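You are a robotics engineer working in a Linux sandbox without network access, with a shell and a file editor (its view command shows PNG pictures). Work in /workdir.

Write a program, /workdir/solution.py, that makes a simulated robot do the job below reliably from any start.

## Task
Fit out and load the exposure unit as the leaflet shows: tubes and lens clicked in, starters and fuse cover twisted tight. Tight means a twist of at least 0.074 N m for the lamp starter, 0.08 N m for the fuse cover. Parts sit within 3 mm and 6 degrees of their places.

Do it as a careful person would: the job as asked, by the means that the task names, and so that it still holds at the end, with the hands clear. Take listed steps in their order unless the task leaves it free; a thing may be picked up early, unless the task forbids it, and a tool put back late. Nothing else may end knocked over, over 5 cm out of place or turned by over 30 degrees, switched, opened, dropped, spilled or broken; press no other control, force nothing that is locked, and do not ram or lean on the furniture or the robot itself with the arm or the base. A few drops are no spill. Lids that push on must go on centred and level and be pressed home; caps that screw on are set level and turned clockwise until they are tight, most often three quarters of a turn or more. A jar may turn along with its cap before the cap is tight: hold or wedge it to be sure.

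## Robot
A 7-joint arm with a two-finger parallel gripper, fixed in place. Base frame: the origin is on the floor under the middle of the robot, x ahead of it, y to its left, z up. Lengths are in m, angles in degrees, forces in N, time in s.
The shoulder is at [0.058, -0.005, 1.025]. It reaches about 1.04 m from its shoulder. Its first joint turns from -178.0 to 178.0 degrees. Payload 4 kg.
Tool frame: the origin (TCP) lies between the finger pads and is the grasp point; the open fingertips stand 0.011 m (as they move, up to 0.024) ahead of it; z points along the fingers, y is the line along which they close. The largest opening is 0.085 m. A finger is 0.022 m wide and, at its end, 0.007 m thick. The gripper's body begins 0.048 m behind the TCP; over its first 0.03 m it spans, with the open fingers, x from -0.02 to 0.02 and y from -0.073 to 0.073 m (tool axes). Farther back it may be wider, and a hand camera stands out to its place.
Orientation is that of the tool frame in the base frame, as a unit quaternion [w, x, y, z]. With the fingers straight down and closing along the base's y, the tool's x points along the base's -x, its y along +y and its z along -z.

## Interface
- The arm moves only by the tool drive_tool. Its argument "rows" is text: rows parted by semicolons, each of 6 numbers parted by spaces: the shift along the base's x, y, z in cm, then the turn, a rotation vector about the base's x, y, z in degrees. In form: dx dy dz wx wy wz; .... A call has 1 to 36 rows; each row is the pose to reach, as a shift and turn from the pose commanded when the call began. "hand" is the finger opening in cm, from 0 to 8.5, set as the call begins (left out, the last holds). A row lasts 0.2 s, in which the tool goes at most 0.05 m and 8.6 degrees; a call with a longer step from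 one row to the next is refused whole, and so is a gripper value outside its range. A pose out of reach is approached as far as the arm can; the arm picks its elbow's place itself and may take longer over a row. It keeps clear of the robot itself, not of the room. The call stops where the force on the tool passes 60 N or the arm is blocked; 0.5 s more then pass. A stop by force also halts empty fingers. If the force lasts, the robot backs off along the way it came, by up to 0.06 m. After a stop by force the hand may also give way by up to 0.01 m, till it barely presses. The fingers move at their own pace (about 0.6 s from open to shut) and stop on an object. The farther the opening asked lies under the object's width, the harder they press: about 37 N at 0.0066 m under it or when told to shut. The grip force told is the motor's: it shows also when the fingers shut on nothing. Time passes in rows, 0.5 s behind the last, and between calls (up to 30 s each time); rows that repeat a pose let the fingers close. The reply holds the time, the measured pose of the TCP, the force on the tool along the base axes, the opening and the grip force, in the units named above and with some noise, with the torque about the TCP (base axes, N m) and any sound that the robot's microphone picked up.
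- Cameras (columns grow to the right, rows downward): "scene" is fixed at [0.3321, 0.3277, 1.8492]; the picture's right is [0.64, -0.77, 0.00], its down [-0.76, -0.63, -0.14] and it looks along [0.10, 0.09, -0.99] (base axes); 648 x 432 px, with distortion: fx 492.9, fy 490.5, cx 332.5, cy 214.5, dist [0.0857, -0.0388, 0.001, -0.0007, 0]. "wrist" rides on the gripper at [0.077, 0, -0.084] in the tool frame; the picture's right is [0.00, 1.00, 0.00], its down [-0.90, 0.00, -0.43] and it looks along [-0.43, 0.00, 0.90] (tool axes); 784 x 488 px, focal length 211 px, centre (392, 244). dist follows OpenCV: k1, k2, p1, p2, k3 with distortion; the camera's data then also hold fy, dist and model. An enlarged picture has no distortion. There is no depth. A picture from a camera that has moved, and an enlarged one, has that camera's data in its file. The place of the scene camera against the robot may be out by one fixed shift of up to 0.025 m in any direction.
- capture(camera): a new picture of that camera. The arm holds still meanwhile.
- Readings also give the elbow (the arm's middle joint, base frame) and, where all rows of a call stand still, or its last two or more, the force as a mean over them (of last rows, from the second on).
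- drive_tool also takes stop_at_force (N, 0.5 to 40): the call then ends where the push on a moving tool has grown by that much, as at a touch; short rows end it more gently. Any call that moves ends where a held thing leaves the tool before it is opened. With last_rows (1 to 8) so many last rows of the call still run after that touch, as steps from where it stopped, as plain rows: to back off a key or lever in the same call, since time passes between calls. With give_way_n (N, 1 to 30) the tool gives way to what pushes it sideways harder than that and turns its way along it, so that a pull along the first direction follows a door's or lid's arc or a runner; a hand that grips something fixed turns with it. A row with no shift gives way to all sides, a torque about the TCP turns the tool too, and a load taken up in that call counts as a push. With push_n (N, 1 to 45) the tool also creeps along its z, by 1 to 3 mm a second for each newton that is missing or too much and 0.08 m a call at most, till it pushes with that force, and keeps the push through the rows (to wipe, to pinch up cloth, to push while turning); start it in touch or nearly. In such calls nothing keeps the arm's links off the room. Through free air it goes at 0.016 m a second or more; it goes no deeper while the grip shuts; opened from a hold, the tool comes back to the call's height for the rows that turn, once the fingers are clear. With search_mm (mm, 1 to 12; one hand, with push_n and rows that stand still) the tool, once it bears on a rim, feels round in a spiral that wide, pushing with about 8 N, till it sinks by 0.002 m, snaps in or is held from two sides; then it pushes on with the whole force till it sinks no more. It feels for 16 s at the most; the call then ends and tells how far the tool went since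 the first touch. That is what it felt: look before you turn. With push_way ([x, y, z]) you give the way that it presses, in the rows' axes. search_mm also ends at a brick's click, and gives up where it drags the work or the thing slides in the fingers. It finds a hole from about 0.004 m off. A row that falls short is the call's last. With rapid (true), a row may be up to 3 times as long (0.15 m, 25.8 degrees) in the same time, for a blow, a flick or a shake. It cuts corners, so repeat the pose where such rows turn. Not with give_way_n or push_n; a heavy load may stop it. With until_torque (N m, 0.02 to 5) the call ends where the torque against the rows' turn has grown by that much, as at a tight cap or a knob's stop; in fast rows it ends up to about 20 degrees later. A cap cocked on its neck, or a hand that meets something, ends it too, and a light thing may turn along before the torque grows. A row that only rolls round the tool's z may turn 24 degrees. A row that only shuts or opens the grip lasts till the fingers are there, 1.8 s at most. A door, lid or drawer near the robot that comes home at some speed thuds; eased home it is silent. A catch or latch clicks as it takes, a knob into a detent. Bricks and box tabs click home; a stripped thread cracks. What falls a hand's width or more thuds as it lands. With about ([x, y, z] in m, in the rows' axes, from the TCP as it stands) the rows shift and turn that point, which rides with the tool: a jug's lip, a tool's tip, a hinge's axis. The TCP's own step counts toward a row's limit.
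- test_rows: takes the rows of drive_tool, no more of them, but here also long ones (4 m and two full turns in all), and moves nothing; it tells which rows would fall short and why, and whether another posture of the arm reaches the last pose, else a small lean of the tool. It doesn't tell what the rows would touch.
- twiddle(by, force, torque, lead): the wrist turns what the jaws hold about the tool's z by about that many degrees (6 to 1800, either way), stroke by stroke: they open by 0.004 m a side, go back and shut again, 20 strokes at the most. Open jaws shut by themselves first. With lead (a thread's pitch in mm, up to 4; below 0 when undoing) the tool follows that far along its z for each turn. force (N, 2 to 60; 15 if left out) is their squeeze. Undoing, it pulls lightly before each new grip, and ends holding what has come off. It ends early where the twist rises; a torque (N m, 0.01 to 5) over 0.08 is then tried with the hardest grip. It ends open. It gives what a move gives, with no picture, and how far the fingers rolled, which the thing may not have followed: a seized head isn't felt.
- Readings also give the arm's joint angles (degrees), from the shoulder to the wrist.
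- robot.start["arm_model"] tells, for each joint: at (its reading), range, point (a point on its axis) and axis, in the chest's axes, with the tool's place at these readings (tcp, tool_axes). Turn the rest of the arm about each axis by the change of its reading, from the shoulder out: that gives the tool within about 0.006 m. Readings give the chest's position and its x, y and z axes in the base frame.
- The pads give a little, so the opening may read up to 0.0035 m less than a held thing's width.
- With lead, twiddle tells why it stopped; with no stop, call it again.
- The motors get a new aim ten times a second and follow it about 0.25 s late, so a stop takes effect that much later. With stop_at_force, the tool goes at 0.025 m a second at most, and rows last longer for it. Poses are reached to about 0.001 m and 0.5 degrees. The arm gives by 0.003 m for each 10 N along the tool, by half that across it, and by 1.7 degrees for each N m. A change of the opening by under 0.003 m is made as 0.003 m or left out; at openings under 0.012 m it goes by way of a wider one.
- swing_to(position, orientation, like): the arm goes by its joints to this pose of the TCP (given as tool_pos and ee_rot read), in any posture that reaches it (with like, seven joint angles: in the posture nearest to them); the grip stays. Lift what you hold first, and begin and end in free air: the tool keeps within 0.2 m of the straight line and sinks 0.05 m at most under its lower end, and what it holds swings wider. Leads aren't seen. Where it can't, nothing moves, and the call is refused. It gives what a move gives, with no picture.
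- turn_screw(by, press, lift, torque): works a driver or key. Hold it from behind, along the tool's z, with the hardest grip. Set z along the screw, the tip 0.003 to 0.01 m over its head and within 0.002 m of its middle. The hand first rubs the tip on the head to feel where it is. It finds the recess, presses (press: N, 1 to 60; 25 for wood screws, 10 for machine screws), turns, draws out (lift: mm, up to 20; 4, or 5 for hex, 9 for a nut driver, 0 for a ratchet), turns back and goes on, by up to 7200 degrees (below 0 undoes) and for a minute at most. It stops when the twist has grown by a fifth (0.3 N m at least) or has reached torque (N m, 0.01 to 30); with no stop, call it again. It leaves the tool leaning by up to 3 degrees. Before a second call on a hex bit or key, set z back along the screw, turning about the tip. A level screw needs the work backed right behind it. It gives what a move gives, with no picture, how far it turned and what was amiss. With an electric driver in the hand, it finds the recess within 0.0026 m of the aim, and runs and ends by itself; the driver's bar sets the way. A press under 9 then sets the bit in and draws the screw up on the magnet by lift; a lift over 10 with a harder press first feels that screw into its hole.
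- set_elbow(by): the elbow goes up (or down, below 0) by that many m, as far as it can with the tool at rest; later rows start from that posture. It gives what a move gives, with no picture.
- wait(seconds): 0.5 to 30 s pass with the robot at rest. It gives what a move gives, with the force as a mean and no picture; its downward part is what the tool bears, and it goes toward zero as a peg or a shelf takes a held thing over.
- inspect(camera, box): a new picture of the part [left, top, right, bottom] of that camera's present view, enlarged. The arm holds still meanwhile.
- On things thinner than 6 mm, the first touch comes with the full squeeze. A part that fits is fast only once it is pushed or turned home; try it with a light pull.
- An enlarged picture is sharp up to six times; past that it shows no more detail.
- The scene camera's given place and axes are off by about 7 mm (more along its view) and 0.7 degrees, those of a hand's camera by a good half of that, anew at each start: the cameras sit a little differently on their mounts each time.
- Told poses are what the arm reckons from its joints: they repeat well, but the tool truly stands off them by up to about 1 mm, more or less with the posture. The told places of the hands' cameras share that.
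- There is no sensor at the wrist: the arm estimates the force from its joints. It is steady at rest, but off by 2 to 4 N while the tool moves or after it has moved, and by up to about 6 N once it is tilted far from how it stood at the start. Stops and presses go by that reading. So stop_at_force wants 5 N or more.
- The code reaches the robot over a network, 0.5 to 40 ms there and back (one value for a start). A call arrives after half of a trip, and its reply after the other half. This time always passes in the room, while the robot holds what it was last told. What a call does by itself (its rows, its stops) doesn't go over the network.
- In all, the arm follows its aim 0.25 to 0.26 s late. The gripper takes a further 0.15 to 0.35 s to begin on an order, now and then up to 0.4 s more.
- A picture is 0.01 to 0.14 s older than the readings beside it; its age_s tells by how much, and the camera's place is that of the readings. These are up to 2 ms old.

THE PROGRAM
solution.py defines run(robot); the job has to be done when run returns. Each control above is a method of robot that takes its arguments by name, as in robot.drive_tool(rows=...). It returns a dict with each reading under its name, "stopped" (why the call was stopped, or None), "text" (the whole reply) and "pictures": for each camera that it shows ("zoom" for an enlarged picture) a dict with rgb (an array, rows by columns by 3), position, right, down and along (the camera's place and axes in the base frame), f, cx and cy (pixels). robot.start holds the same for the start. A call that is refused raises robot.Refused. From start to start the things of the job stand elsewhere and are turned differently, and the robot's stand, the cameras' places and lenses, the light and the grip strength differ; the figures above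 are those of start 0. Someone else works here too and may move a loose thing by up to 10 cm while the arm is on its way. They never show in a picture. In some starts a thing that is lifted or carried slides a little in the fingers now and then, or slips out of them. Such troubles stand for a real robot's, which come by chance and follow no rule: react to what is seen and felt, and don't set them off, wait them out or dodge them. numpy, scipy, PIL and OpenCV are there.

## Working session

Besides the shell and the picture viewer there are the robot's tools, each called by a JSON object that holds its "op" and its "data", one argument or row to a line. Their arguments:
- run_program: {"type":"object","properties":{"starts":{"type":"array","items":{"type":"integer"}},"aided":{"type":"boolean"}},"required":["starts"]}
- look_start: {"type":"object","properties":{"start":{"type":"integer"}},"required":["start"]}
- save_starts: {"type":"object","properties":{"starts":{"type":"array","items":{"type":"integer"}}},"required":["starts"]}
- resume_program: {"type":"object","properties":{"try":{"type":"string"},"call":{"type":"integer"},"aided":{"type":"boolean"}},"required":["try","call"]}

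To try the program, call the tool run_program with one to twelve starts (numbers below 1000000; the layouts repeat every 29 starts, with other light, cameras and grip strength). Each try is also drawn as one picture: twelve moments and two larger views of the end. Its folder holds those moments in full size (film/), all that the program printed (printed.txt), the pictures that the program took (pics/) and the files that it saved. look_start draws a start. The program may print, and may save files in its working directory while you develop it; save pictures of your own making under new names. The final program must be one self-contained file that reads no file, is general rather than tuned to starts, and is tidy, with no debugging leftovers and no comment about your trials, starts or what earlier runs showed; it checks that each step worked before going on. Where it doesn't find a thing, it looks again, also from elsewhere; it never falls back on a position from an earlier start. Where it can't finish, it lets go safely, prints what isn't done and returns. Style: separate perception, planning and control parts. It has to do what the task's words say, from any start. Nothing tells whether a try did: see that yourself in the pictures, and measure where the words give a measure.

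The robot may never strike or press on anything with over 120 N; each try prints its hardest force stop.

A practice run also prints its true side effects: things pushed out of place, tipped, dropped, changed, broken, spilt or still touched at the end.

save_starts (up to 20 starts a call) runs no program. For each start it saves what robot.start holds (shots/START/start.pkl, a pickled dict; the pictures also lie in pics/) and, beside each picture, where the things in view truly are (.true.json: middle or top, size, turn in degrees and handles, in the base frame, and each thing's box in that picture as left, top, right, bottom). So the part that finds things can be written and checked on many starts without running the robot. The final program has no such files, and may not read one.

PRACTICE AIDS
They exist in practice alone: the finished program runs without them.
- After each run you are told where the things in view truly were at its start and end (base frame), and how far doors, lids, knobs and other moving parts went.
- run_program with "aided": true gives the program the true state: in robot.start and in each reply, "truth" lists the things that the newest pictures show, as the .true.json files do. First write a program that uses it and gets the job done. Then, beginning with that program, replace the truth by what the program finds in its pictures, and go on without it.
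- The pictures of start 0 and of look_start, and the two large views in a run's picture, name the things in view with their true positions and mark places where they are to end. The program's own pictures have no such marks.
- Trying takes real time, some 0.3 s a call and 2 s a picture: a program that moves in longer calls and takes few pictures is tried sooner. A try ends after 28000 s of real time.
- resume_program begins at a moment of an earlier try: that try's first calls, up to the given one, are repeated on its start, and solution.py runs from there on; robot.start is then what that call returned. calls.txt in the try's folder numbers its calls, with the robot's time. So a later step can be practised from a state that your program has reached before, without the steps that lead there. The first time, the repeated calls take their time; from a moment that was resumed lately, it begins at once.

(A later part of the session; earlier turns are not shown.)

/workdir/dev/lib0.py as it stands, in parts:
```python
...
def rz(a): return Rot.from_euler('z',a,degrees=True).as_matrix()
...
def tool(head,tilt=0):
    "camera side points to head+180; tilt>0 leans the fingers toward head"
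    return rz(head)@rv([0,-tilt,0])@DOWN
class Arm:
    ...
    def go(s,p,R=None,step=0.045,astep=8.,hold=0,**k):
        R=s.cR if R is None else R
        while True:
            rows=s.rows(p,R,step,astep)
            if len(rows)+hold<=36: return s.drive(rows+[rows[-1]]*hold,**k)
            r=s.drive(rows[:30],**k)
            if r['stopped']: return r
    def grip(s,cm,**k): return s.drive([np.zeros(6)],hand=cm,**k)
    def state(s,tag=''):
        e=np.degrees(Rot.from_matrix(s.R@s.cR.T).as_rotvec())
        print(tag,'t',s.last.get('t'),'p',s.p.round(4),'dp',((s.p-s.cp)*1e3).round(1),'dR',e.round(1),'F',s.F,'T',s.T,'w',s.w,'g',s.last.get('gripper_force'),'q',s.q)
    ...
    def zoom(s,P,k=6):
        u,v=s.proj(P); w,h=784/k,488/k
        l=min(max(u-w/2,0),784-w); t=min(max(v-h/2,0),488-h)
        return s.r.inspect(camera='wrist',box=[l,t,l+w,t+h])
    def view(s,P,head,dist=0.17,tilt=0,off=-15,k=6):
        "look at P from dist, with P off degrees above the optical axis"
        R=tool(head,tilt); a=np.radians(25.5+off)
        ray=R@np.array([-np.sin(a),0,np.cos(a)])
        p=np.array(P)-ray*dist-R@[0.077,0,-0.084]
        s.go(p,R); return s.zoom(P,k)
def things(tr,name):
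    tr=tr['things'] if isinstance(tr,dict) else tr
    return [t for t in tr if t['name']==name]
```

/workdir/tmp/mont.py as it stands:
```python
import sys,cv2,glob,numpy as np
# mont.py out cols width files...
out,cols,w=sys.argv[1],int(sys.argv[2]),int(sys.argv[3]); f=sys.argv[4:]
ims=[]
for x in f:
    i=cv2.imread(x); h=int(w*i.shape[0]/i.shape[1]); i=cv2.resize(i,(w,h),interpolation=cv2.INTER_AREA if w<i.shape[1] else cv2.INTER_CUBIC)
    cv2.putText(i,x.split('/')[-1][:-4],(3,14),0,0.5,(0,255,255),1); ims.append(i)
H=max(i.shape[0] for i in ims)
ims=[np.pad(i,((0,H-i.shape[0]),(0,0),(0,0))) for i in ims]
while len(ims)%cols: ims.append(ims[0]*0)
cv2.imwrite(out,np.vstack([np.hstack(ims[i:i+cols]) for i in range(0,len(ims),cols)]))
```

View /workdir/tmp/a.png

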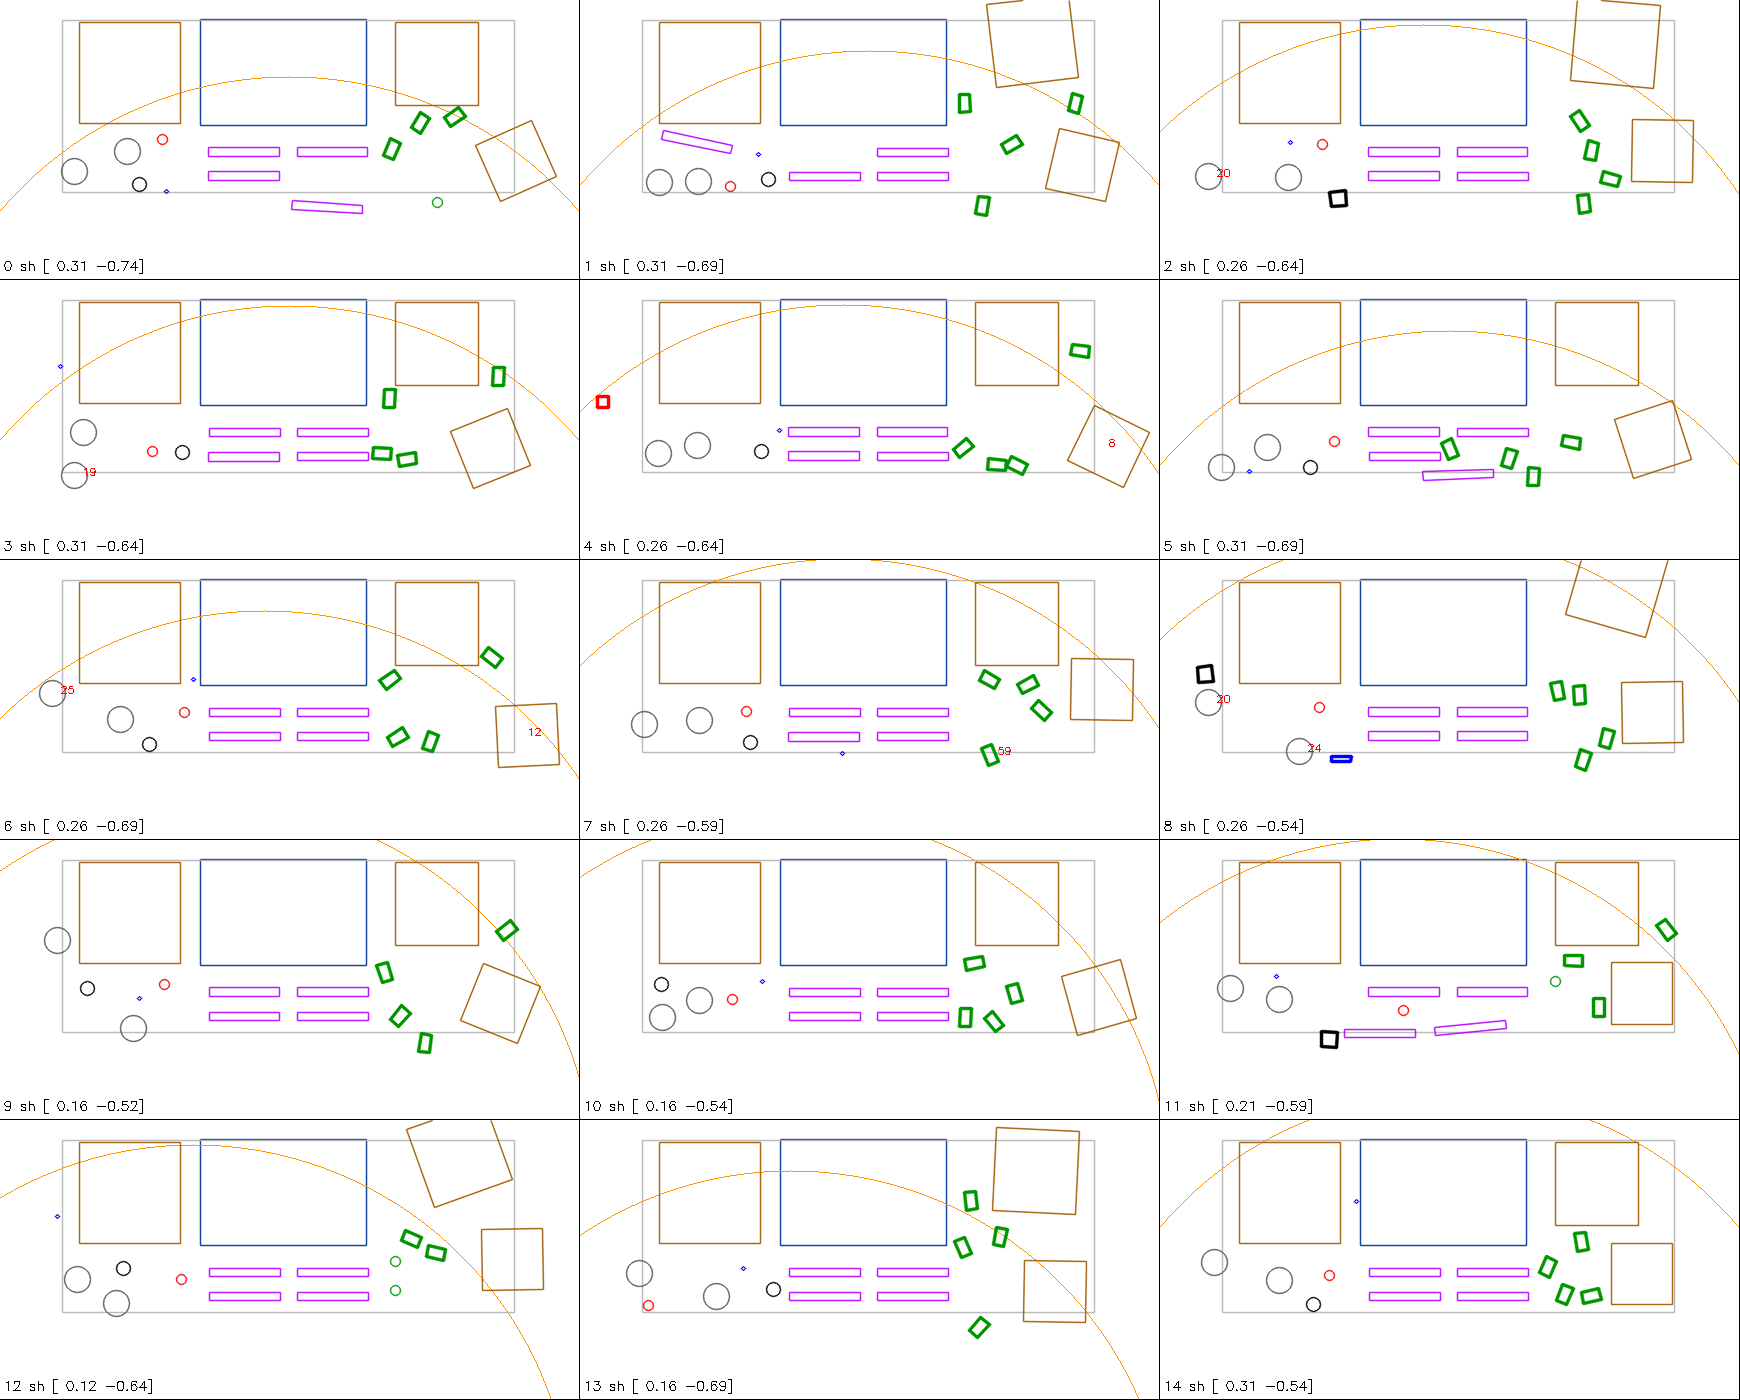

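View /workdir/tmp/b.png

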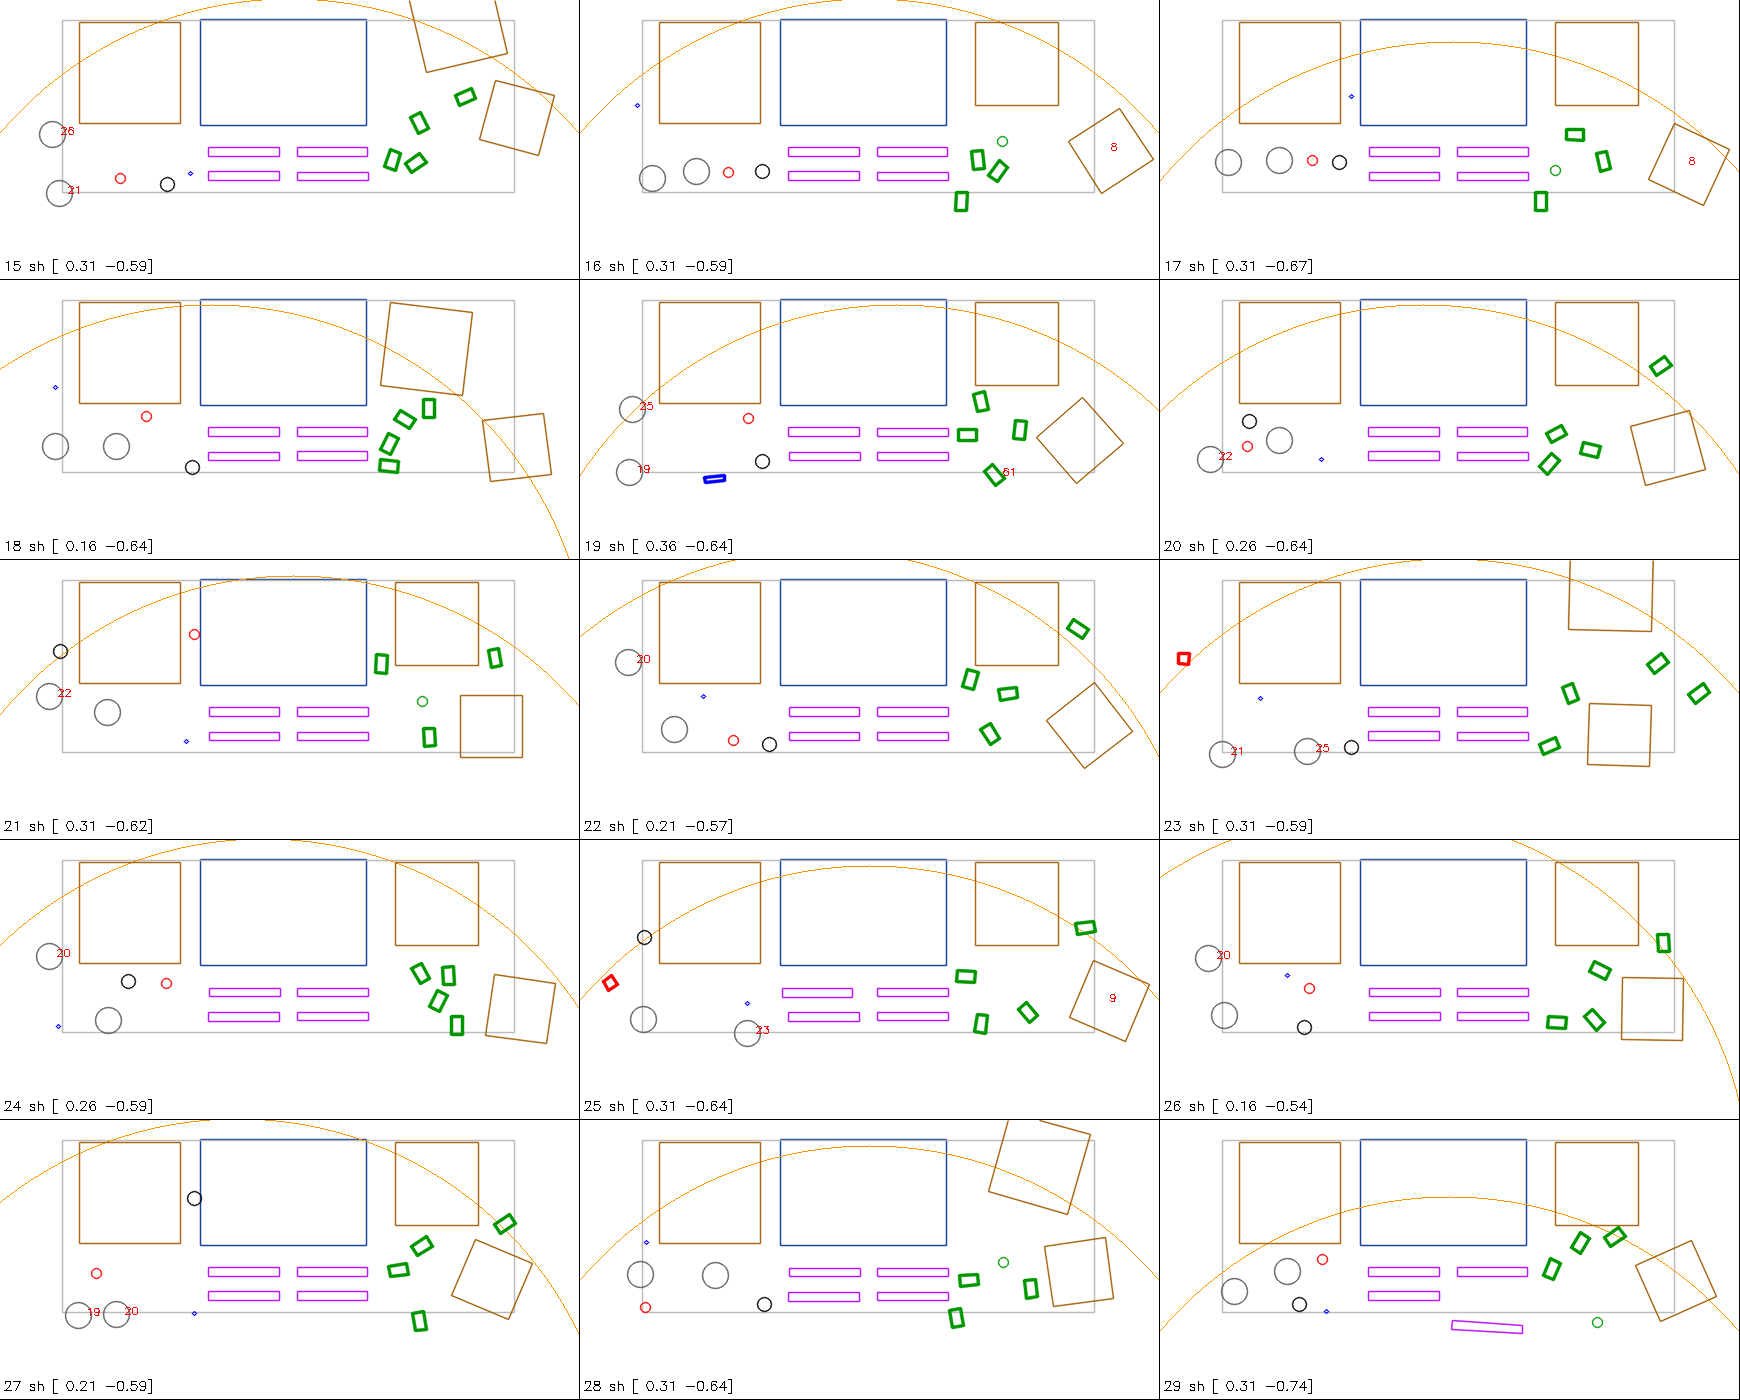

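```bash
cd /workdir
cat > dev/p2.py <<'E'
def run(robot):
    A=Arm(robot); tr=A.truth
    t=things(tr,'glass top')[0]; g=np.array(t['centre']); B=rz(t['yaw']); h0=t['yaw']+90
    W=lambda u,v,z: np.r_[(g+B@[u,v,0])[:2],z]
    A.go(np.r_[A.cp[:2],1.05]); A.view(W(0.27,0,0.79),h0,0.30,k=2); A.state(); A.r.set_elbow(by=0.3)
    for h,tl,d,k in [(0,0,0.3,2),(-60,0,0.3,2),(-120,0,0.3,2),(60,0,0.3,2),(0,30,0.28,2),(0,-20,0.3,2),(45,25,0.28,2),(-45,25,0.28,2)]:
        A.view(W(0.27,0,0.79),h0+h,d,tilt=tl,k=k); A.state()
    for u,v in [(0.2,-0.05),(0.2,0.05),(0.29,0),(0.37,-0.05),(0.37,0.05)]:
        for h,tl in [(0,-10),(-60,15),(40,25)]:
            A.view(W(u,v,0.79),h0+h,0.2,tilt=tl,k=3); A.state()
    for u,v in [(0.0,-0.05),(0.05,-0.17),(0.3,-0.17),(0.6,-0.1)]:
        for h,tl in [(0,-10),(-40,25)]:
            A.view(W(u,v,0.76),h0+h,0.33,tilt=tl,k=2); A.state()
    sc=robot.start['pictures']['scene']
    def sz(P,k):
        d=np.array(P)-sc['position']; z=d@sc['along']; u=sc['cx']+sc['f']*(d@sc['right'])/z; v=sc['cy']+sc['f']*(d@sc['down'])/z
        robot.inspect(camera='scene',box=[u-324/k,v-216/k,u+324/k,v+216/k])
    P=W(0.3,-0.02,1.2)
    A.go(P,tool(h0,0)); A.go(P,tool(h0,75)); A.state()
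    for w in (8.5,3.0):
        A.grip(w); sz(A.p-A.R[:,2]*0.05,3.5); robot.capture(camera='wrist'); A.state()
    A.go(P,A.cR@rz(-90)); sz(A.p-A.R[:,2]*0.07,3); A.state()
    A.go(P,A.cR@rz(-90)); sz(A.p-A.R[:,2]*0.05,3.5); A.state()
E
cat dev/lib0.py dev/p2.py > solution.py
```

```text
(no output)
```

{"op": "run_program", "data": {
  "starts": [8],
  "aided": true
}}

```text
start 8: the program ran to its end; ended at 102 s after 78 calls; force stops 0; side effects: none; picture: runs/006_start8/film.png
truly, at the start (base frame, m): ring weight middle [0.108, 0.386, 0.758], turned 170.0 degrees; ring weight middle [0.051, 0.577, 0.756], turned -110.0 degrees; cartridge fuse middle [0.155, 0.32, 0.745], turned -46.0 degrees; glass top middle [0.257, 0.561, 0.768], turned -45.0 degrees; coated screen middle [0.765, 0.18, 0.765], turned 119.0 degrees; pressure pad middle [0.642, -0.04, 0.789], turned 136.0 degrees; lamp tube middle [0.305, 0.298, 0.764], turned -45.0 degrees; lamp tube middle [0.425, 0.178, 0.764], turned -45.0 degrees; lamp tube middle [0.272, 0.265, 0.764], turned -45.0 degrees; lamp tube middle [0.392, 0.145, 0.764], turned -45.0 degrees; lamp starter middle [0.542, 0.118, 0.763], turned 56.0 degrees; lamp starter middle [0.544, -0.014, 0.763], turned 30.0 degrees; lamp starter middle [0.566, 0.083, 0.763], turned 48.0 degrees; lamp starter middle [0.483, -0.011, 0.75], turned -153.0 degrees; fuse cover middle [0.085, 0.62, 0.754], turned -129.0 degrees; pilot lens middle [0.195, 0.419, 0.762], turned 116.0 degrees
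truly, at the end (base frame, m): ring weight middle [0.108, 0.386, 0.758], turned 170.0 degrees; ring weight middle [0.051, 0.577, 0.756], turned -110.0 degrees; cartridge fuse middle [0.155, 0.32, 0.745], turned -46.0 degrees; glass top middle [0.257, 0.561, 0.768], turned -45.0 degrees; coated screen middle [0.765, 0.18, 0.765], turned 119.0 degrees; pressure pad middle [0.642, -0.04, 0.789], turned 136.0 degrees; lamp tube middle [0.305, 0.298, 0.764], turned -45.0 degrees; lamp tube middle [0.425, 0.178, 0.764], turned -45.0 degrees; lamp tube middle [0.272, 0.265, 0.764], turned -45.0 degrees; lamp tube middle [0.392, 0.145, 0.764], turned -45.0 degrees; lamp starter middle [0.542, 0.118, 0.763], turned 56.0 degrees; lamp starter middle [0.544, -0.014, 0.763], turned 30.0 degrees; lamp starter middle [0.566, 0.083, 0.763], turned 48.0 degrees; lamp starter middle [0.483, -0.011, 0.75], turned -153.0 degrees; fuse cover middle [0.085, 0.62, 0.754], turned -129.0 degrees; lamp case middle [0.464, 0.337, 0.788], turned -45.0 degrees
 0.6 -0.9 -0.1] T [-0.09  0.1  -0.02] w 0.0853 g 0.0 q [ 59.6  58.9  77.9  85.6 -78.6  90.2 -42.2]
 t 69.5 p [0.2548 0.5653 0.9859] dp [-8.1 -1.6 -8. ] dR [ 3.4  6.8 29.7] F [ 0.2 -1.3 -1.3] T [ 0.11  0.1  -0.12] w 0.0853 g 0.0 q [  83.4   62.8   75.7   33.5  -65.9  117.6 -155.3]
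 t 70.9 p [0.2007 0.5434 0.9824] dp [65.1 25.3 -2.7] dR [-14.6  20.   52.3] F [ 0.2  0.  -0.1] T [-0.09  0.04 -0.23] w 0.0853 g 0.1 q [ 109.3   56.3   84.9   67.9  -55.4   96.3 -161.9]
 t 73.5 p [0.2686 0.4813 0.9898] dp [55.2 34.6 -4.1] dR [-0.1 23.7 46. ] F [ 0.6  0.4 -0.4] T [-0.18  0.   -0.05] w 0.0853 g 0.0 q [  63.5   55.6    7.7   34.4  -14.7  117.4 -147.7]
 t 75.5 p [0.1753 0.446  0.9842] dp [89.2 48.1 -0.9] dR [-15.7  24.4  58.4] F [ 0.6  1.  -0.1] T [-0.2   0.23  0.05] w 0.0853 g 0.2 q [  96.8   27.5   34.8   86.4  -17.    74.  -175.2]
 t 78.0 p [0.4164 0.344  0.9909] dp [26.2 74.1 -3. ] dR [-0.6 26.1 48.2] F [-0.7  1.1 -0.3] T [-0.31 -0.03  0.1 ] w 0.0853 g 0.1 q [  47.9   53.5   12.8   40.    -7.6  117.6 -123. ]
 t 80.1 p [0.2901 0.2959 0.982 ] dp [27.2 74.8 -3.1] dR [-14.5  17.6  49.7] F [ 1.6  0.6 -1.4] T [-0.16  0.36 -0.02] w 0.0853 g 0.0 q [  76.4   11.    25.9  107.9   -1.9   58.7 -174.1]
 t 83.8 p [0.5906 0.2061 0.9898] dp [-61.2  98.8  -4.1] dR [ 1.6 15.8 40.2] F [-0.9  0.1 -0.2] T [-0.15  0.    0.14] w 0.0853 g 0.0 q [  23.7   59.5   -4.3   23.3   10.3  117.3 -116.6]
 t 86.0 p [0.4619 0.1579 0.9812] dp [-62.6  99.4  -3.9] dR [-13.7   8.8  39.9] F [ 1.  -0.1  0. ] T [-0.08  0.31 -0.26] w 0.0853 g 0.0 q [  23.9   11.6    0.5  108.     4.1   46.7 -158.8]
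 t 91.5 p [0.4045 0.3878 1.1603] dp [-50.5  53.1 -39.7] dR [-28.  -19.4  11.9] F [ 0.  -1.4  0.6] T [ 0.29  0.12 -0.31] w 0.0853 g 0.1 q [  -8.7   -6.   -53.5  126.    14.8  -11.4 -163.2]
 t 92.3 p [0.4046 0.3879 1.1603] dp [-50.4  53.2 -39.7] dR [-28.  -19.4  11.9] F [ 0.2 -1.   1.1] T [ 0.22  0.21 -0.29] w 0.0853 g 0.0 q [  -8.5   -5.9  -53.4  126.    14.8  -11.4 -163.3]
 t 93.8 p [0.4046 0.3879 1.1603] dp [-50.4  53.2 -39.7] dR [-28.  -19.4  11.9] F [ 0.2 -1.   0.9] T [ 0.21  0.17 -0.28] w 0.0304 g 0.1 q [  -8.5   -5.9  -53.4  126.    14.8  -11.4 -163.3]
 t 99.4 p [0.4044 0.3877 1.1598] dp [-50.6  53.  -40.2] dR [-27.2 -23.3   3.3] F [-0.4 -1.  -0.2] T [ 0.21  0.3  -0.27] w 0.0304 g 0.1 q [ 42.4  -0.9 -18.3 130.8 -45.5 -31.  -18.4]
 t 102.3 p [0.4045 0.3877 1.1597] dp [-50.5  53.  -40.3] dR [-20.5 -29.1   6.2] F [ 0.8 -1.4  0.7] T [ 0.23  0.26 -0.35] w 0.0304 g 0.1 q [ 39.6   2.2 -15.2 137.8 -15.9 -42.6  46.6]
```

```bash
cd /workdir; cut -c1-170 runs/006_start8/printed.txt | sed 's/F \[.*q /q /' | head -24; python3 tmp/mont.py tmp/a.png 5 390 $(ls runs/006_start8/pics/*.png | sed -n '3,50p')
```

```text
 t 3.9 p [0.4637 0.3863 1.0006] dp [-0.   0.4 -0.4] dR [-0.1 -0.   0. ] q [ 36.2  37.4 -15.1  63.    9.3  80.8 175
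 t 5.4 p [0.4636 0.3859 1.0009] dp [-0.1  0.  -0.1] dR [-0.2 -0.2  0. ] q [ 36.4  37.3 -14.9  63.2   9.3  80.6 175
 t 7.5 p [0.4689 0.3646 1.0007] dp [-0.6  0.3 -0.3] dR [ 0.1 -0.1 -0.1] q [ 40.   34.6  -2.9  66.6   1.7  78.6 122
 t 9.7 p [0.4536 0.3481 1.0008] dp [-0.1 -0.4 -0.2] dR [ 0.  0. -0.] q [47.6 31.5 10.9 72.3 -5.8 76.7 68.1]
 t 14.8 p [0.4416 0.3919 1.0006] dp [-0.5  0.3 -0.4] dR [ 0.  -0.2 -0.2] q [ 71.4  40.7  52.6  68.2 -31.4  85.  -9
 t 17.2 p [0.3957 0.3182 0.9689] dp [-0.5 -0.1  0.2] dR [-0.1  0.1  0. ] q [ 101.5   18.5   74.4  122.5  -51.1   31.3
 t 19.7 p [0.4984 0.4207 0.9797] dp [-15.4 -15.2  -0.9] dR [ 4.2 -4.7 -0.1] q [  50.5   63.4   48.2   18.2  -40.8 
 t 22.2 p [0.4326 0.2981 0.9735] dp [-15.3 -14.7  -0.9] dR [ 6.2 -0.2  0.1] q [ 37.6  20.1  23.  106.6 -47.5  55.4
 t 27.9 p [0.3754 0.3548 0.9732] dp [-15.2 -15.3  -1.2] dR [ 0.  -6.5 -0. ] q [ 106.8   83.5  129.3  109.3  -73.8 
 t 30.2 p [0.3902 0.4113 0.8927] dp [-14.9 -15.   -1.2] dR [ 4.5 -4.4  0.1] q [  86.9   69.5   94.3   79.8  -68.  
 t 32.9 p [0.364  0.3756 0.9049] dp [-8.7 -6.  -4.4] dR [-2.5 -1.3 11.5] q [  94.    94.3  133.8  100.9  -84.3  117.1
 t 36.1 p [0.3537 0.3669 0.9045] dp [-8.4 -6.5 -4.7] dR [ 1.8 -4.1 11.3] q [ 89.6  63.3 100.1 117.9 -85.8  98.5 -5
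 t 38.4 p [0.467  0.4907 0.8891] dp [-8.8 -6.3 -4.8] dR [ 3.2  1.1 11. ] q [  66.    74.5   90.5   35.6  -80.   11
 t 40.4 p [0.4433 0.4578 0.9009] dp [-0.2  5.5 -8.4] dR [-3.4  5.2 27.9] q [  85.4   83.2  116.1   74.4  -87.4  10
 t 43.5 p [0.4327 0.4501 0.9004] dp [-0.1  6.  -8.8] dR [-5.4 -9.  26.8] q [ 82.8  68.4  94.4  89.8 -88.3  96.8 -59.6]
 t 45.5 p [0.5042 0.4042 0.8845] dp [ 0.1  6.2 -9.4] dR [ 2.   8.5 27.2] q [  59.    71.8   78.1   38.2  -64.5  11
 t 47.8 p [0.4714 0.3595 0.9012] dp [-0.3  6.2 -8.1] dR [-3.1  5.4 27.8] q [  85.3   67.5   95.5   88.1  -67.6   8
 t 50.9 p [0.461  0.3517 0.9008] dp [-0.1  6.6 -8.4] dR [-5.3 -9.1 26.8] q [ 73.   51.7  76.2  97.7 -72.1  80.1 -4
 t 52.9 p [0.5254 0.3119 0.8853] dp [ 0.1  5.8 -8.6] dR [ 2.1  8.4 27.2] q [  58.6   69.    79.1   54.6  -57.9  10
 t 55.2 p [0.4923 0.2677 0.9009] dp [-0.6  6.3 -8.4] dR [-3.4  5.3 27.7] q [  79.7   66.3   97.9   97.4  -68.    8
 t 58.3 p [0.482  0.2587 0.9003] dp [-0.3  5.5 -8.9] dR [-5.4 -8.7 26.8] q [ 63.4  50.1  77.  101.8 -69.3  82.5 -3
 t 61.0 p [0.5885 0.3746 0.8858] dp [-7.6 -2.2 -8.1] dR [ 3.9  7.2 29.6] q [  37.3   75.9   74.1    2.8  -72.9  11
 t 63.7 p [0.5557 0.33   0.9015] dp [-8.  -2.1 -7.8] dR [-4.6  3.6 30.3] q [  74.    70.5   96.3   79.8  -72.2   8
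 t 66.8 p [0.5447 0.3219 0.9015] dp [-8.3 -2.  -7.7] dR [ -3.1 -10.3  28.9] q [ 59.6  58.9  77.9  85.6 -78.6  90.2
```

View /workdir/tmp/a.png

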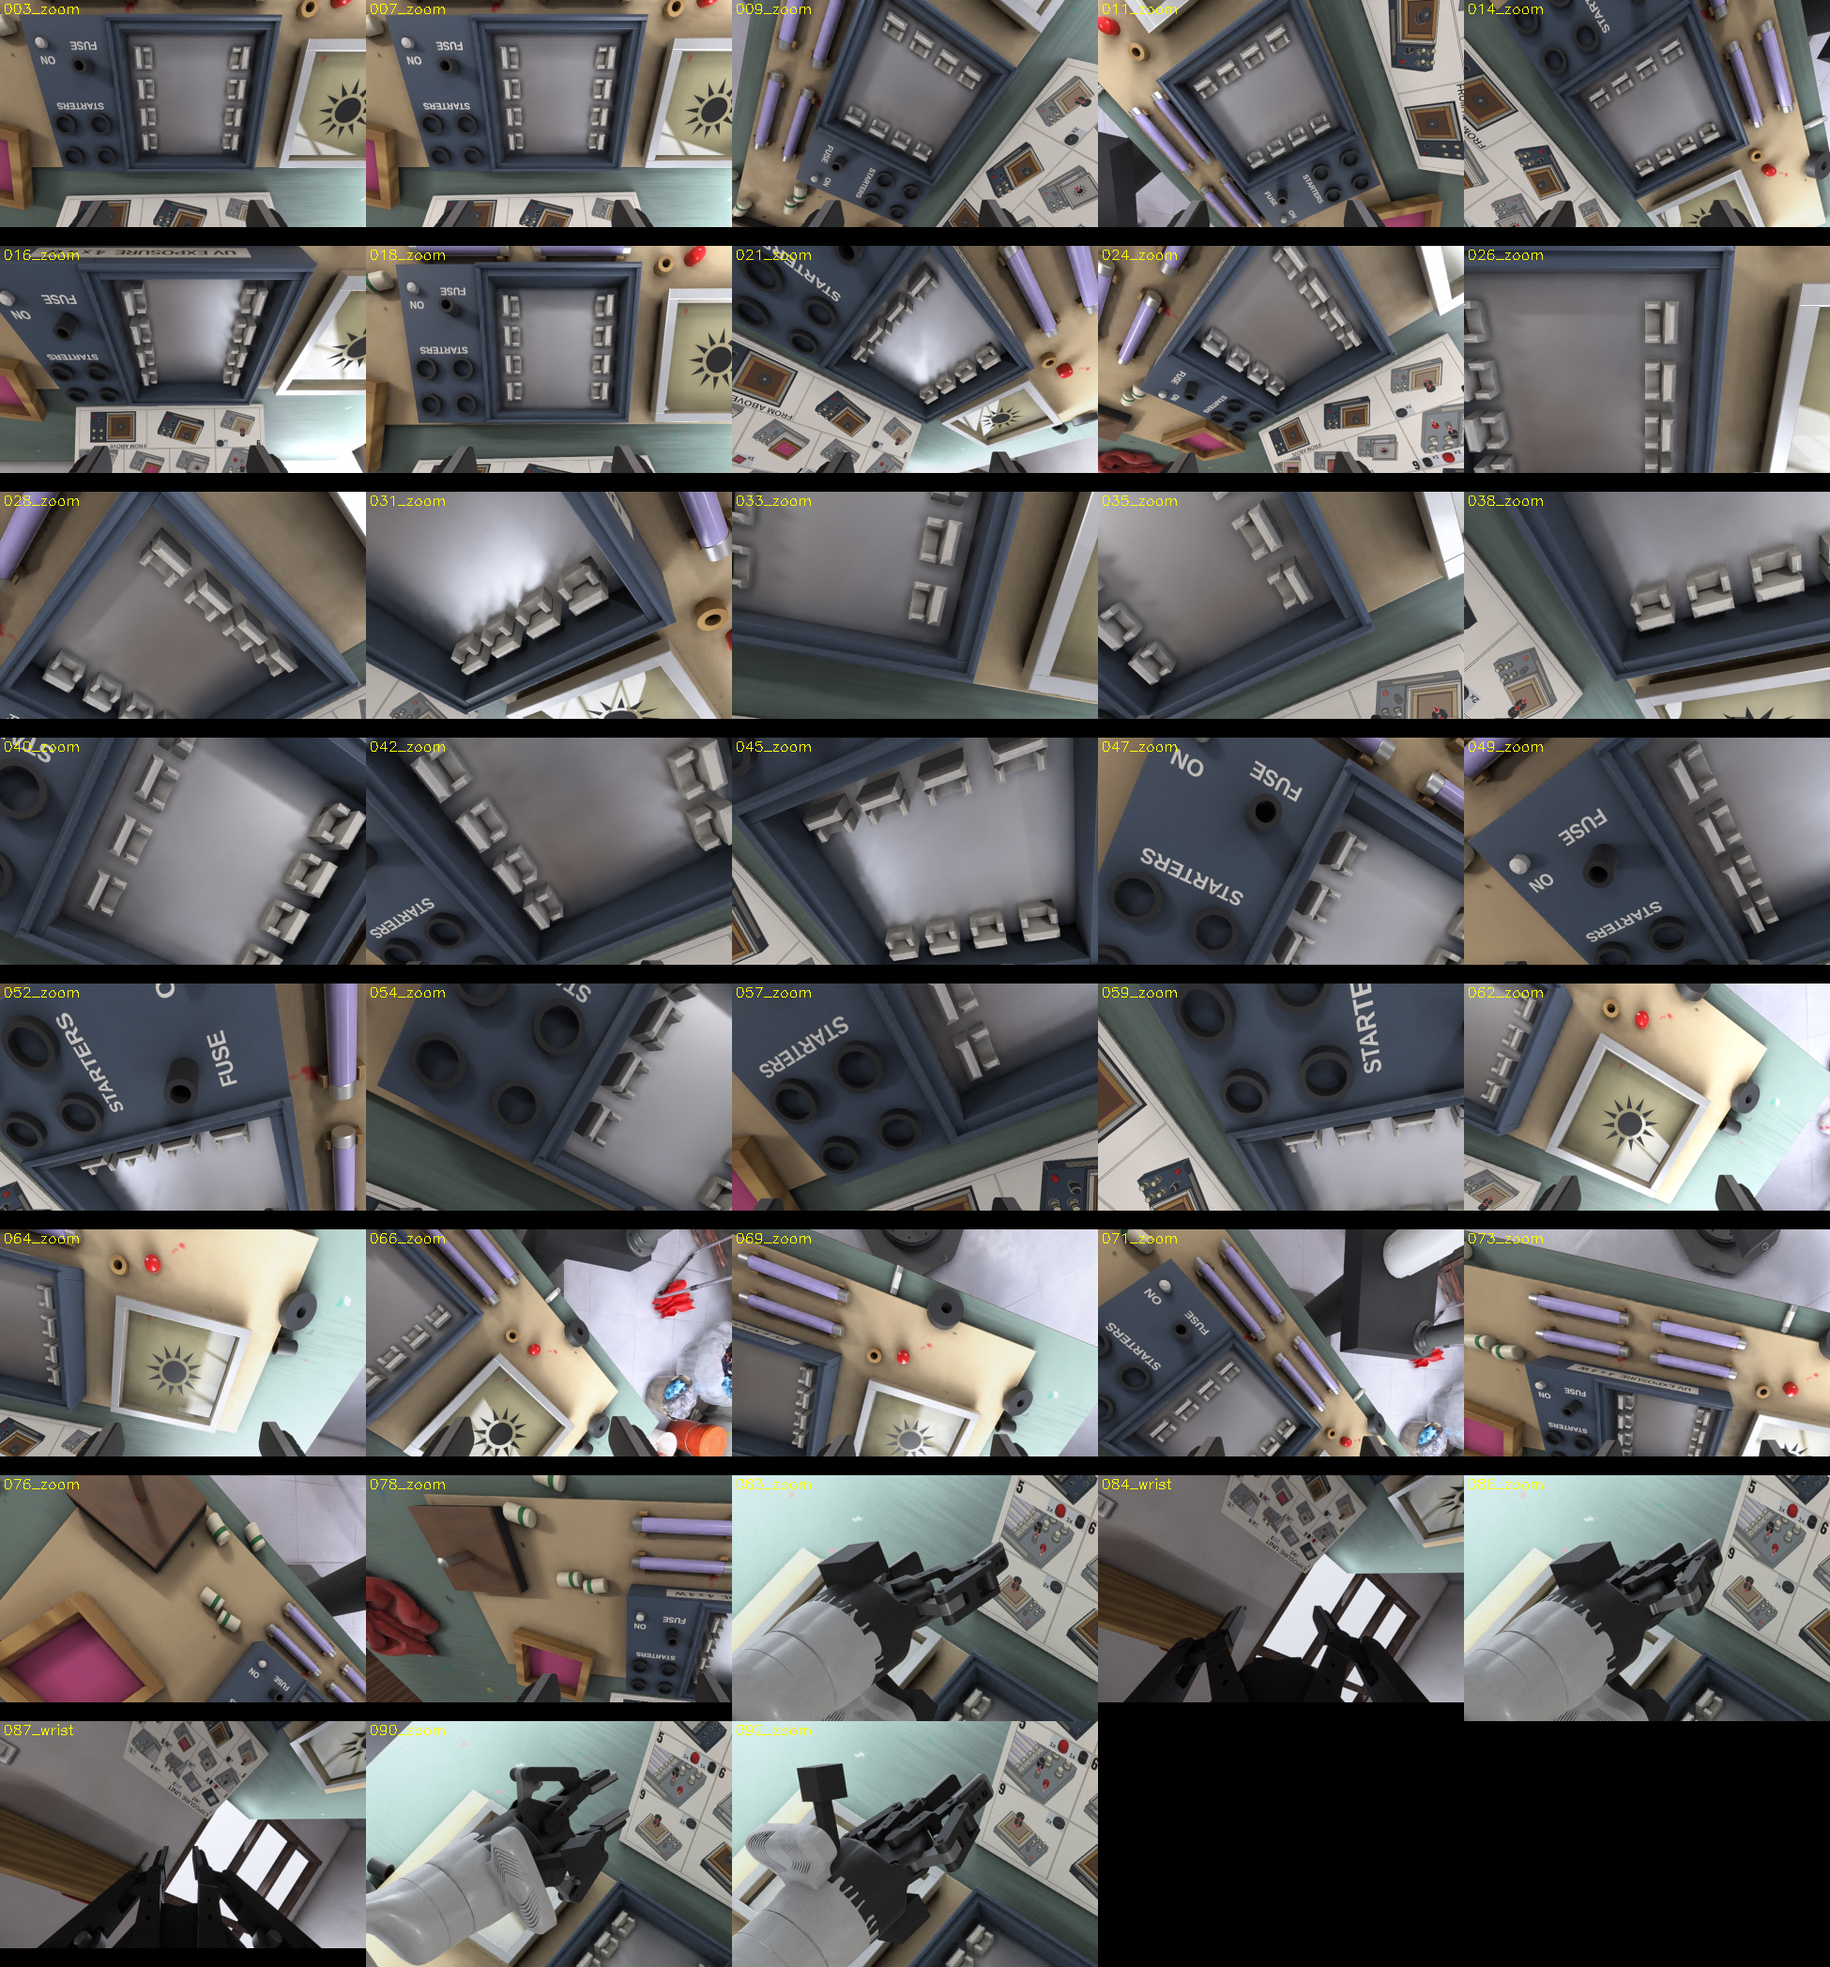

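```bash
cd /workdir; python3 tmp/mont.py tmp/a.png 2 700 runs/006_start8/pics/{083_zoom,090_zoom,092_zoom,087_wrist}.png; grep -o '"name": "lamp case"[^}]*' -r runs/006_start8 shots | head -3; ls runs/006_start8/pics | head -8
```

```text
000_scene.json
000_scene.png
000_wrist.json
000_wrist.png
003_zoom.json
003_zoom.png
007_zoom.json
007_zoom.png
```

View /workdir/tmp/a.png

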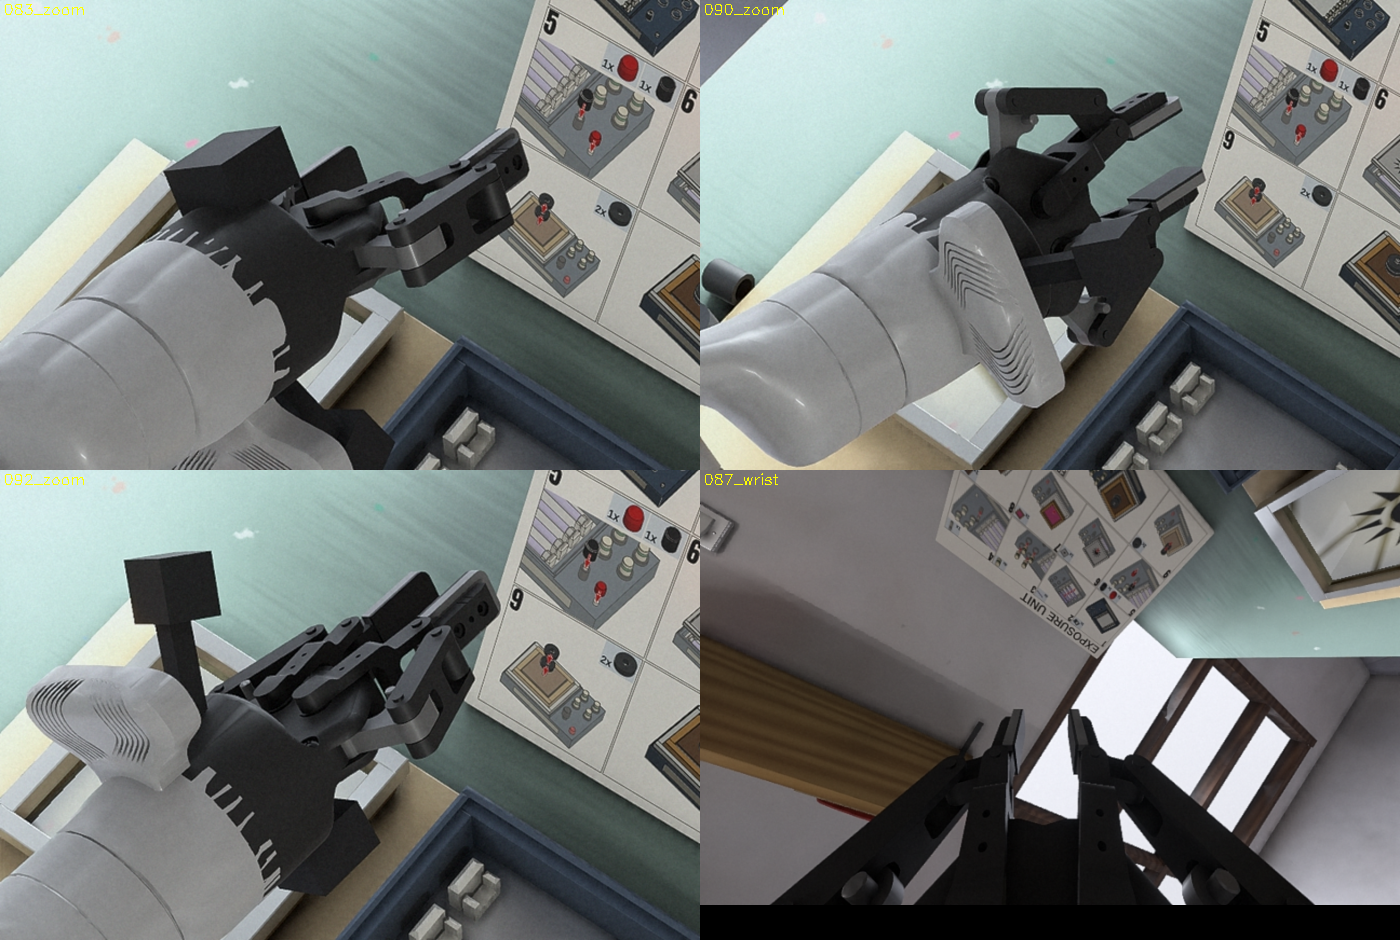

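```bash
cd /workdir; cat > dev/ba.py <<'E'
import json,glob,cv2,numpy as np,pickle,sys
from scipy.spatial.transform import Rotation as Rot
from scipy.optimize import least_squares
class V:
    def __init__(s,f):
        j=json.load(open(f[:-4]+'.json')); s.im=cv2.imread(f); s.name=f.split('/')[-1][:3]
        s.C0=np.array(j['position']); M=np.array([j['right'],j['down'],j['along']]); u,_,vt=np.linalg.svd(M); s.M0=u@vt
        s.f0=j['f']; s.c=np.array([j['cx'],j['cy']]); s.set(np.zeros(7))
    def set(s,m,e=np.zeros(6)):
        s.C=s.C0+s.M0.T@m[:3]+e[:3]; s.M=Rot.from_rotvec(m[3:6]+e[3:]).as_matrix()@s.M0; s.f=s.f0*(1+m[6])
    def proj(s,P):
        d=(P-s.C)@s.M.T; return d[...,:2]/d[...,2:]*s.f+s.c
    def ray(s,uv):
        uv=np.array(uv,float); d=np.concatenate([(uv-s.c)/s.f,np.ones(uv.shape[:-1]+(1,))],-1)@s.M; return d/np.linalg.norm(d,axis=-1,keepdims=True)
    def rect(s,o,a,b,n,m):
        g=o+np.arange(n)[None,:,None]*a+np.arange(m)[:,None,None]*b
        uv=s.proj(g).astype(np.float32); return cv2.remap(s.im,uv[...,0],uv[...,1],cv2.INTER_CUBIC),uv
def tri(C,D):
    A=np.eye(3)[None]-D[:,:,None]*D[:,None,:]; return np.linalg.solve(A.sum(0),np.einsum('nij,nj->i',A,C))
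if __name__=='__main__':
    vs=[V(f) for f in sorted(glob.glob('runs/006_start8/pics/*zoom.png'))[:32]]
    B=Rot.from_euler('z',-45,degrees=True).as_matrix(); O=np.array([0.464,0.337,0.80])
    sift=cv2.SIFT_create(contrastThreshold=0.015,enable_precise_upscale=True); F=[]
    for v in vs:
        r,uv=v.rect(O+B@[-0.42,0.2,0],B[:,0]*5e-4,-B[:,1]*5e-4,1600,1000)
        m=((uv[...,0]>6)&(uv[...,0]<778)&(uv[...,1]>6)&(uv[...,1]<480)).astype(np.uint8)
        k,d=sift.detectAndCompute(cv2.cvtColor(r,cv2.COLOR_BGR2GRAY),m)
        p=np.array([x.pt for x in k]); P=O+B@[-0.42,0.2,0]+p[:,:1]*B[:,0]*5e-4-p[:,1:]*B[:,1]*5e-4
        ok=np.array([x.size<7 for x in k]); F.append((v.proj(P)[ok],d[ok],P[ok]))
    bf=cv2.BFMatcher(); pairs=[]
    for i in range(len(vs)):
        for j in range(i):
            for a,b in bf.knnMatch(F[i][1],F[j][1],k=2):
                if a.distance<0.6*b.distance and np.linalg.norm(F[i][2][a.queryIdx]-F[j][2][a.trainIdx])<0.06: pairs.append((i,j,*F[i][0][a.queryIdx],*F[j][0][a.trainIdx]))
    pairs=np.array(pairs); I=pairs[:,0].astype(int);J=pairs[:,1].astype(int); print(len(pairs))
    def res(x,full=False):
        for k,v in enumerate(vs): v.set(x[:7],x[7+6*k:13+6*k] if len(x)>7 else np.zeros(6))
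        C=np.array([v.C for v in vs]);M=np.array([v.M for v in vs]);f=np.array([v.f for v in vs]);c=np.array([v.c for v in vs])
        def ray(I,uv):
            d=np.einsum('ni,nij->nj',np.c_[(uv-c[I])/f[I,None],np.ones(len(I))],M[I]); return d/np.linalg.norm(d,axis=1,keepdims=True)
        n=np.cross(ray(I,pairs[:,2:4]),ray(J,pairs[:,4:6])); s=np.linalg.norm(n,axis=1)
        r=np.einsum('ni,ni->n',n,C[I]-C[J])/np.maximum(s,0.1)*1e3
        return np.r_[r,(x[7:].reshape(-1,6)*[1e3,1e3,1e3,1e3,1e3,1e3]).ravel()*0.4]
    x=np.zeros(7)
    for fs in (3,1,0.3):
        x=least_squares(res,x,loss='cauchy',f_scale=fs,x_scale=1e-3).x; print((x*1e3).round(2),np.median(abs(res(x))))
    x=least_squares(res,np.r_[x,np.zeros(6*len(vs))],loss='cauchy',f_scale=0.2,x_scale=1e-3,max_nfev=30).x; print((x[:7]*1e3).round(2),np.median(abs(res(x)[:len(I)]))); print((x[7:].reshape(-1,6)*1e3).std(0))
    res(x); pickle.dump(x,open('tmp/ba8.pkl','wb'))
E
time python3 dev/ba.py
```

```text
10563
[ 1.89 -1.14 -3.69  8.3  -6.61 -3.97  4.4 ] 0.18589437109734308
[ 1.87 -1.12 -3.57  8.28 -6.72 -3.98  3.85] 0.18723149280258947
[ 1.89 -1.12 -3.72  8.28 -6.61 -4.09  4.53] 0.1856874396951409
[ 1.89 -0.7  -2.65  6.86 -6.74 -3.35  0.81] 0.056135242567446696
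[0.23816859 0.25902217 0.1890422  0.55739815 0.30123201 0.54919759]
real	0m26.411s
user	0m37.300s
sys	0m0.755s
```

```bash
cd /workdir; cat > dev/meas.py <<'E'
import sys; sys.path.insert(0,'dev')
from ba import *
vs=[V(f) for f in sorted(glob.glob('runs/006_start8/pics/*zoom.png'))[:32]]
x=pickle.load(open('tmp/ba8.pkl','rb'))
for k,v in enumerate(vs): v.set(x[:7],x[7+6*k:13+6*k])
N={v.name:v for v in vs}
B=Rot.from_euler('z',-45,degrees=True).as_matrix(); O=np.array([0.257,0.561,0])+B@[0.25,0,0]
def W(p): return O+np.asarray(p)@B.T
def top(v,z,u0,v0,u1,v1,s=2.5e-4,grid=0.01):
    r,_=v.rect(W([u0,v1,z]),B[:,0]*s,-B[:,1]*s,int((u1-u0)/s),int((v1-v0)/s))
    r=(255*(r/255.)**0.7).astype(np.uint8)
    for u in np.arange(np.ceil(u0/grid),u1/grid):
        X=int(round((u*grid-u0)/s)); cv2.line(r,(X,0),(X,8),(0,255,255)); 
        if u%2==0: cv2.putText(r,'%d'%round(u*grid*1e3),(X-12,22),0,0.4,(0,255,255))
        for w in np.arange(np.ceil(v0/grid),v1/grid): cv2.circle(r,(X,int(round((v1-w*grid)/s))),1,(0,255,255),-1)
    for w in np.arange(np.ceil(v0/grid),v1/grid):
        if w%2==0: cv2.putText(r,'%d'%round(w*grid*1e3),(0,int((v1-w*grid)/s)+4),0,0.4,(0,255,255))
    return r
def height(u0,v0,u1,v1,z0=0.74,z1=0.85,names=None):
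    out=[]
    for z in np.arange(z0,z1,0.0005):
        rs=[]
        for v in vs:
            if names and v.name not in names: continue
            r,uv=v.rect(W([u0,v1,z]),B[:,0]*3e-4,-B[:,1]*3e-4,int((u1-u0)/3e-4),int((v1-v0)/3e-4))
            if uv.min()<0 or uv[...,0].max()>783 or uv[...,1].max()>487: continue
            g=r.astype(float).sum(2); g=cv2.GaussianBlur(g,(0,0),1)-cv2.GaussianBlur(g,(0,0),3); rs.append(g.ravel()/np.linalg.norm(g))
        if len(rs)>2: n=len(rs); out.append(((np.linalg.norm(np.sum(rs,0))**2-n)/(n*n-n),z))
    return np.round(max(out),4)
if __name__=='__main__':
    cv2.imwrite('tmp/a.png',top(N['018'],0.80,-0.13,-0.12,0.25,0.12))
E
python3 dev/meas.py
```

```text
(no output)
```

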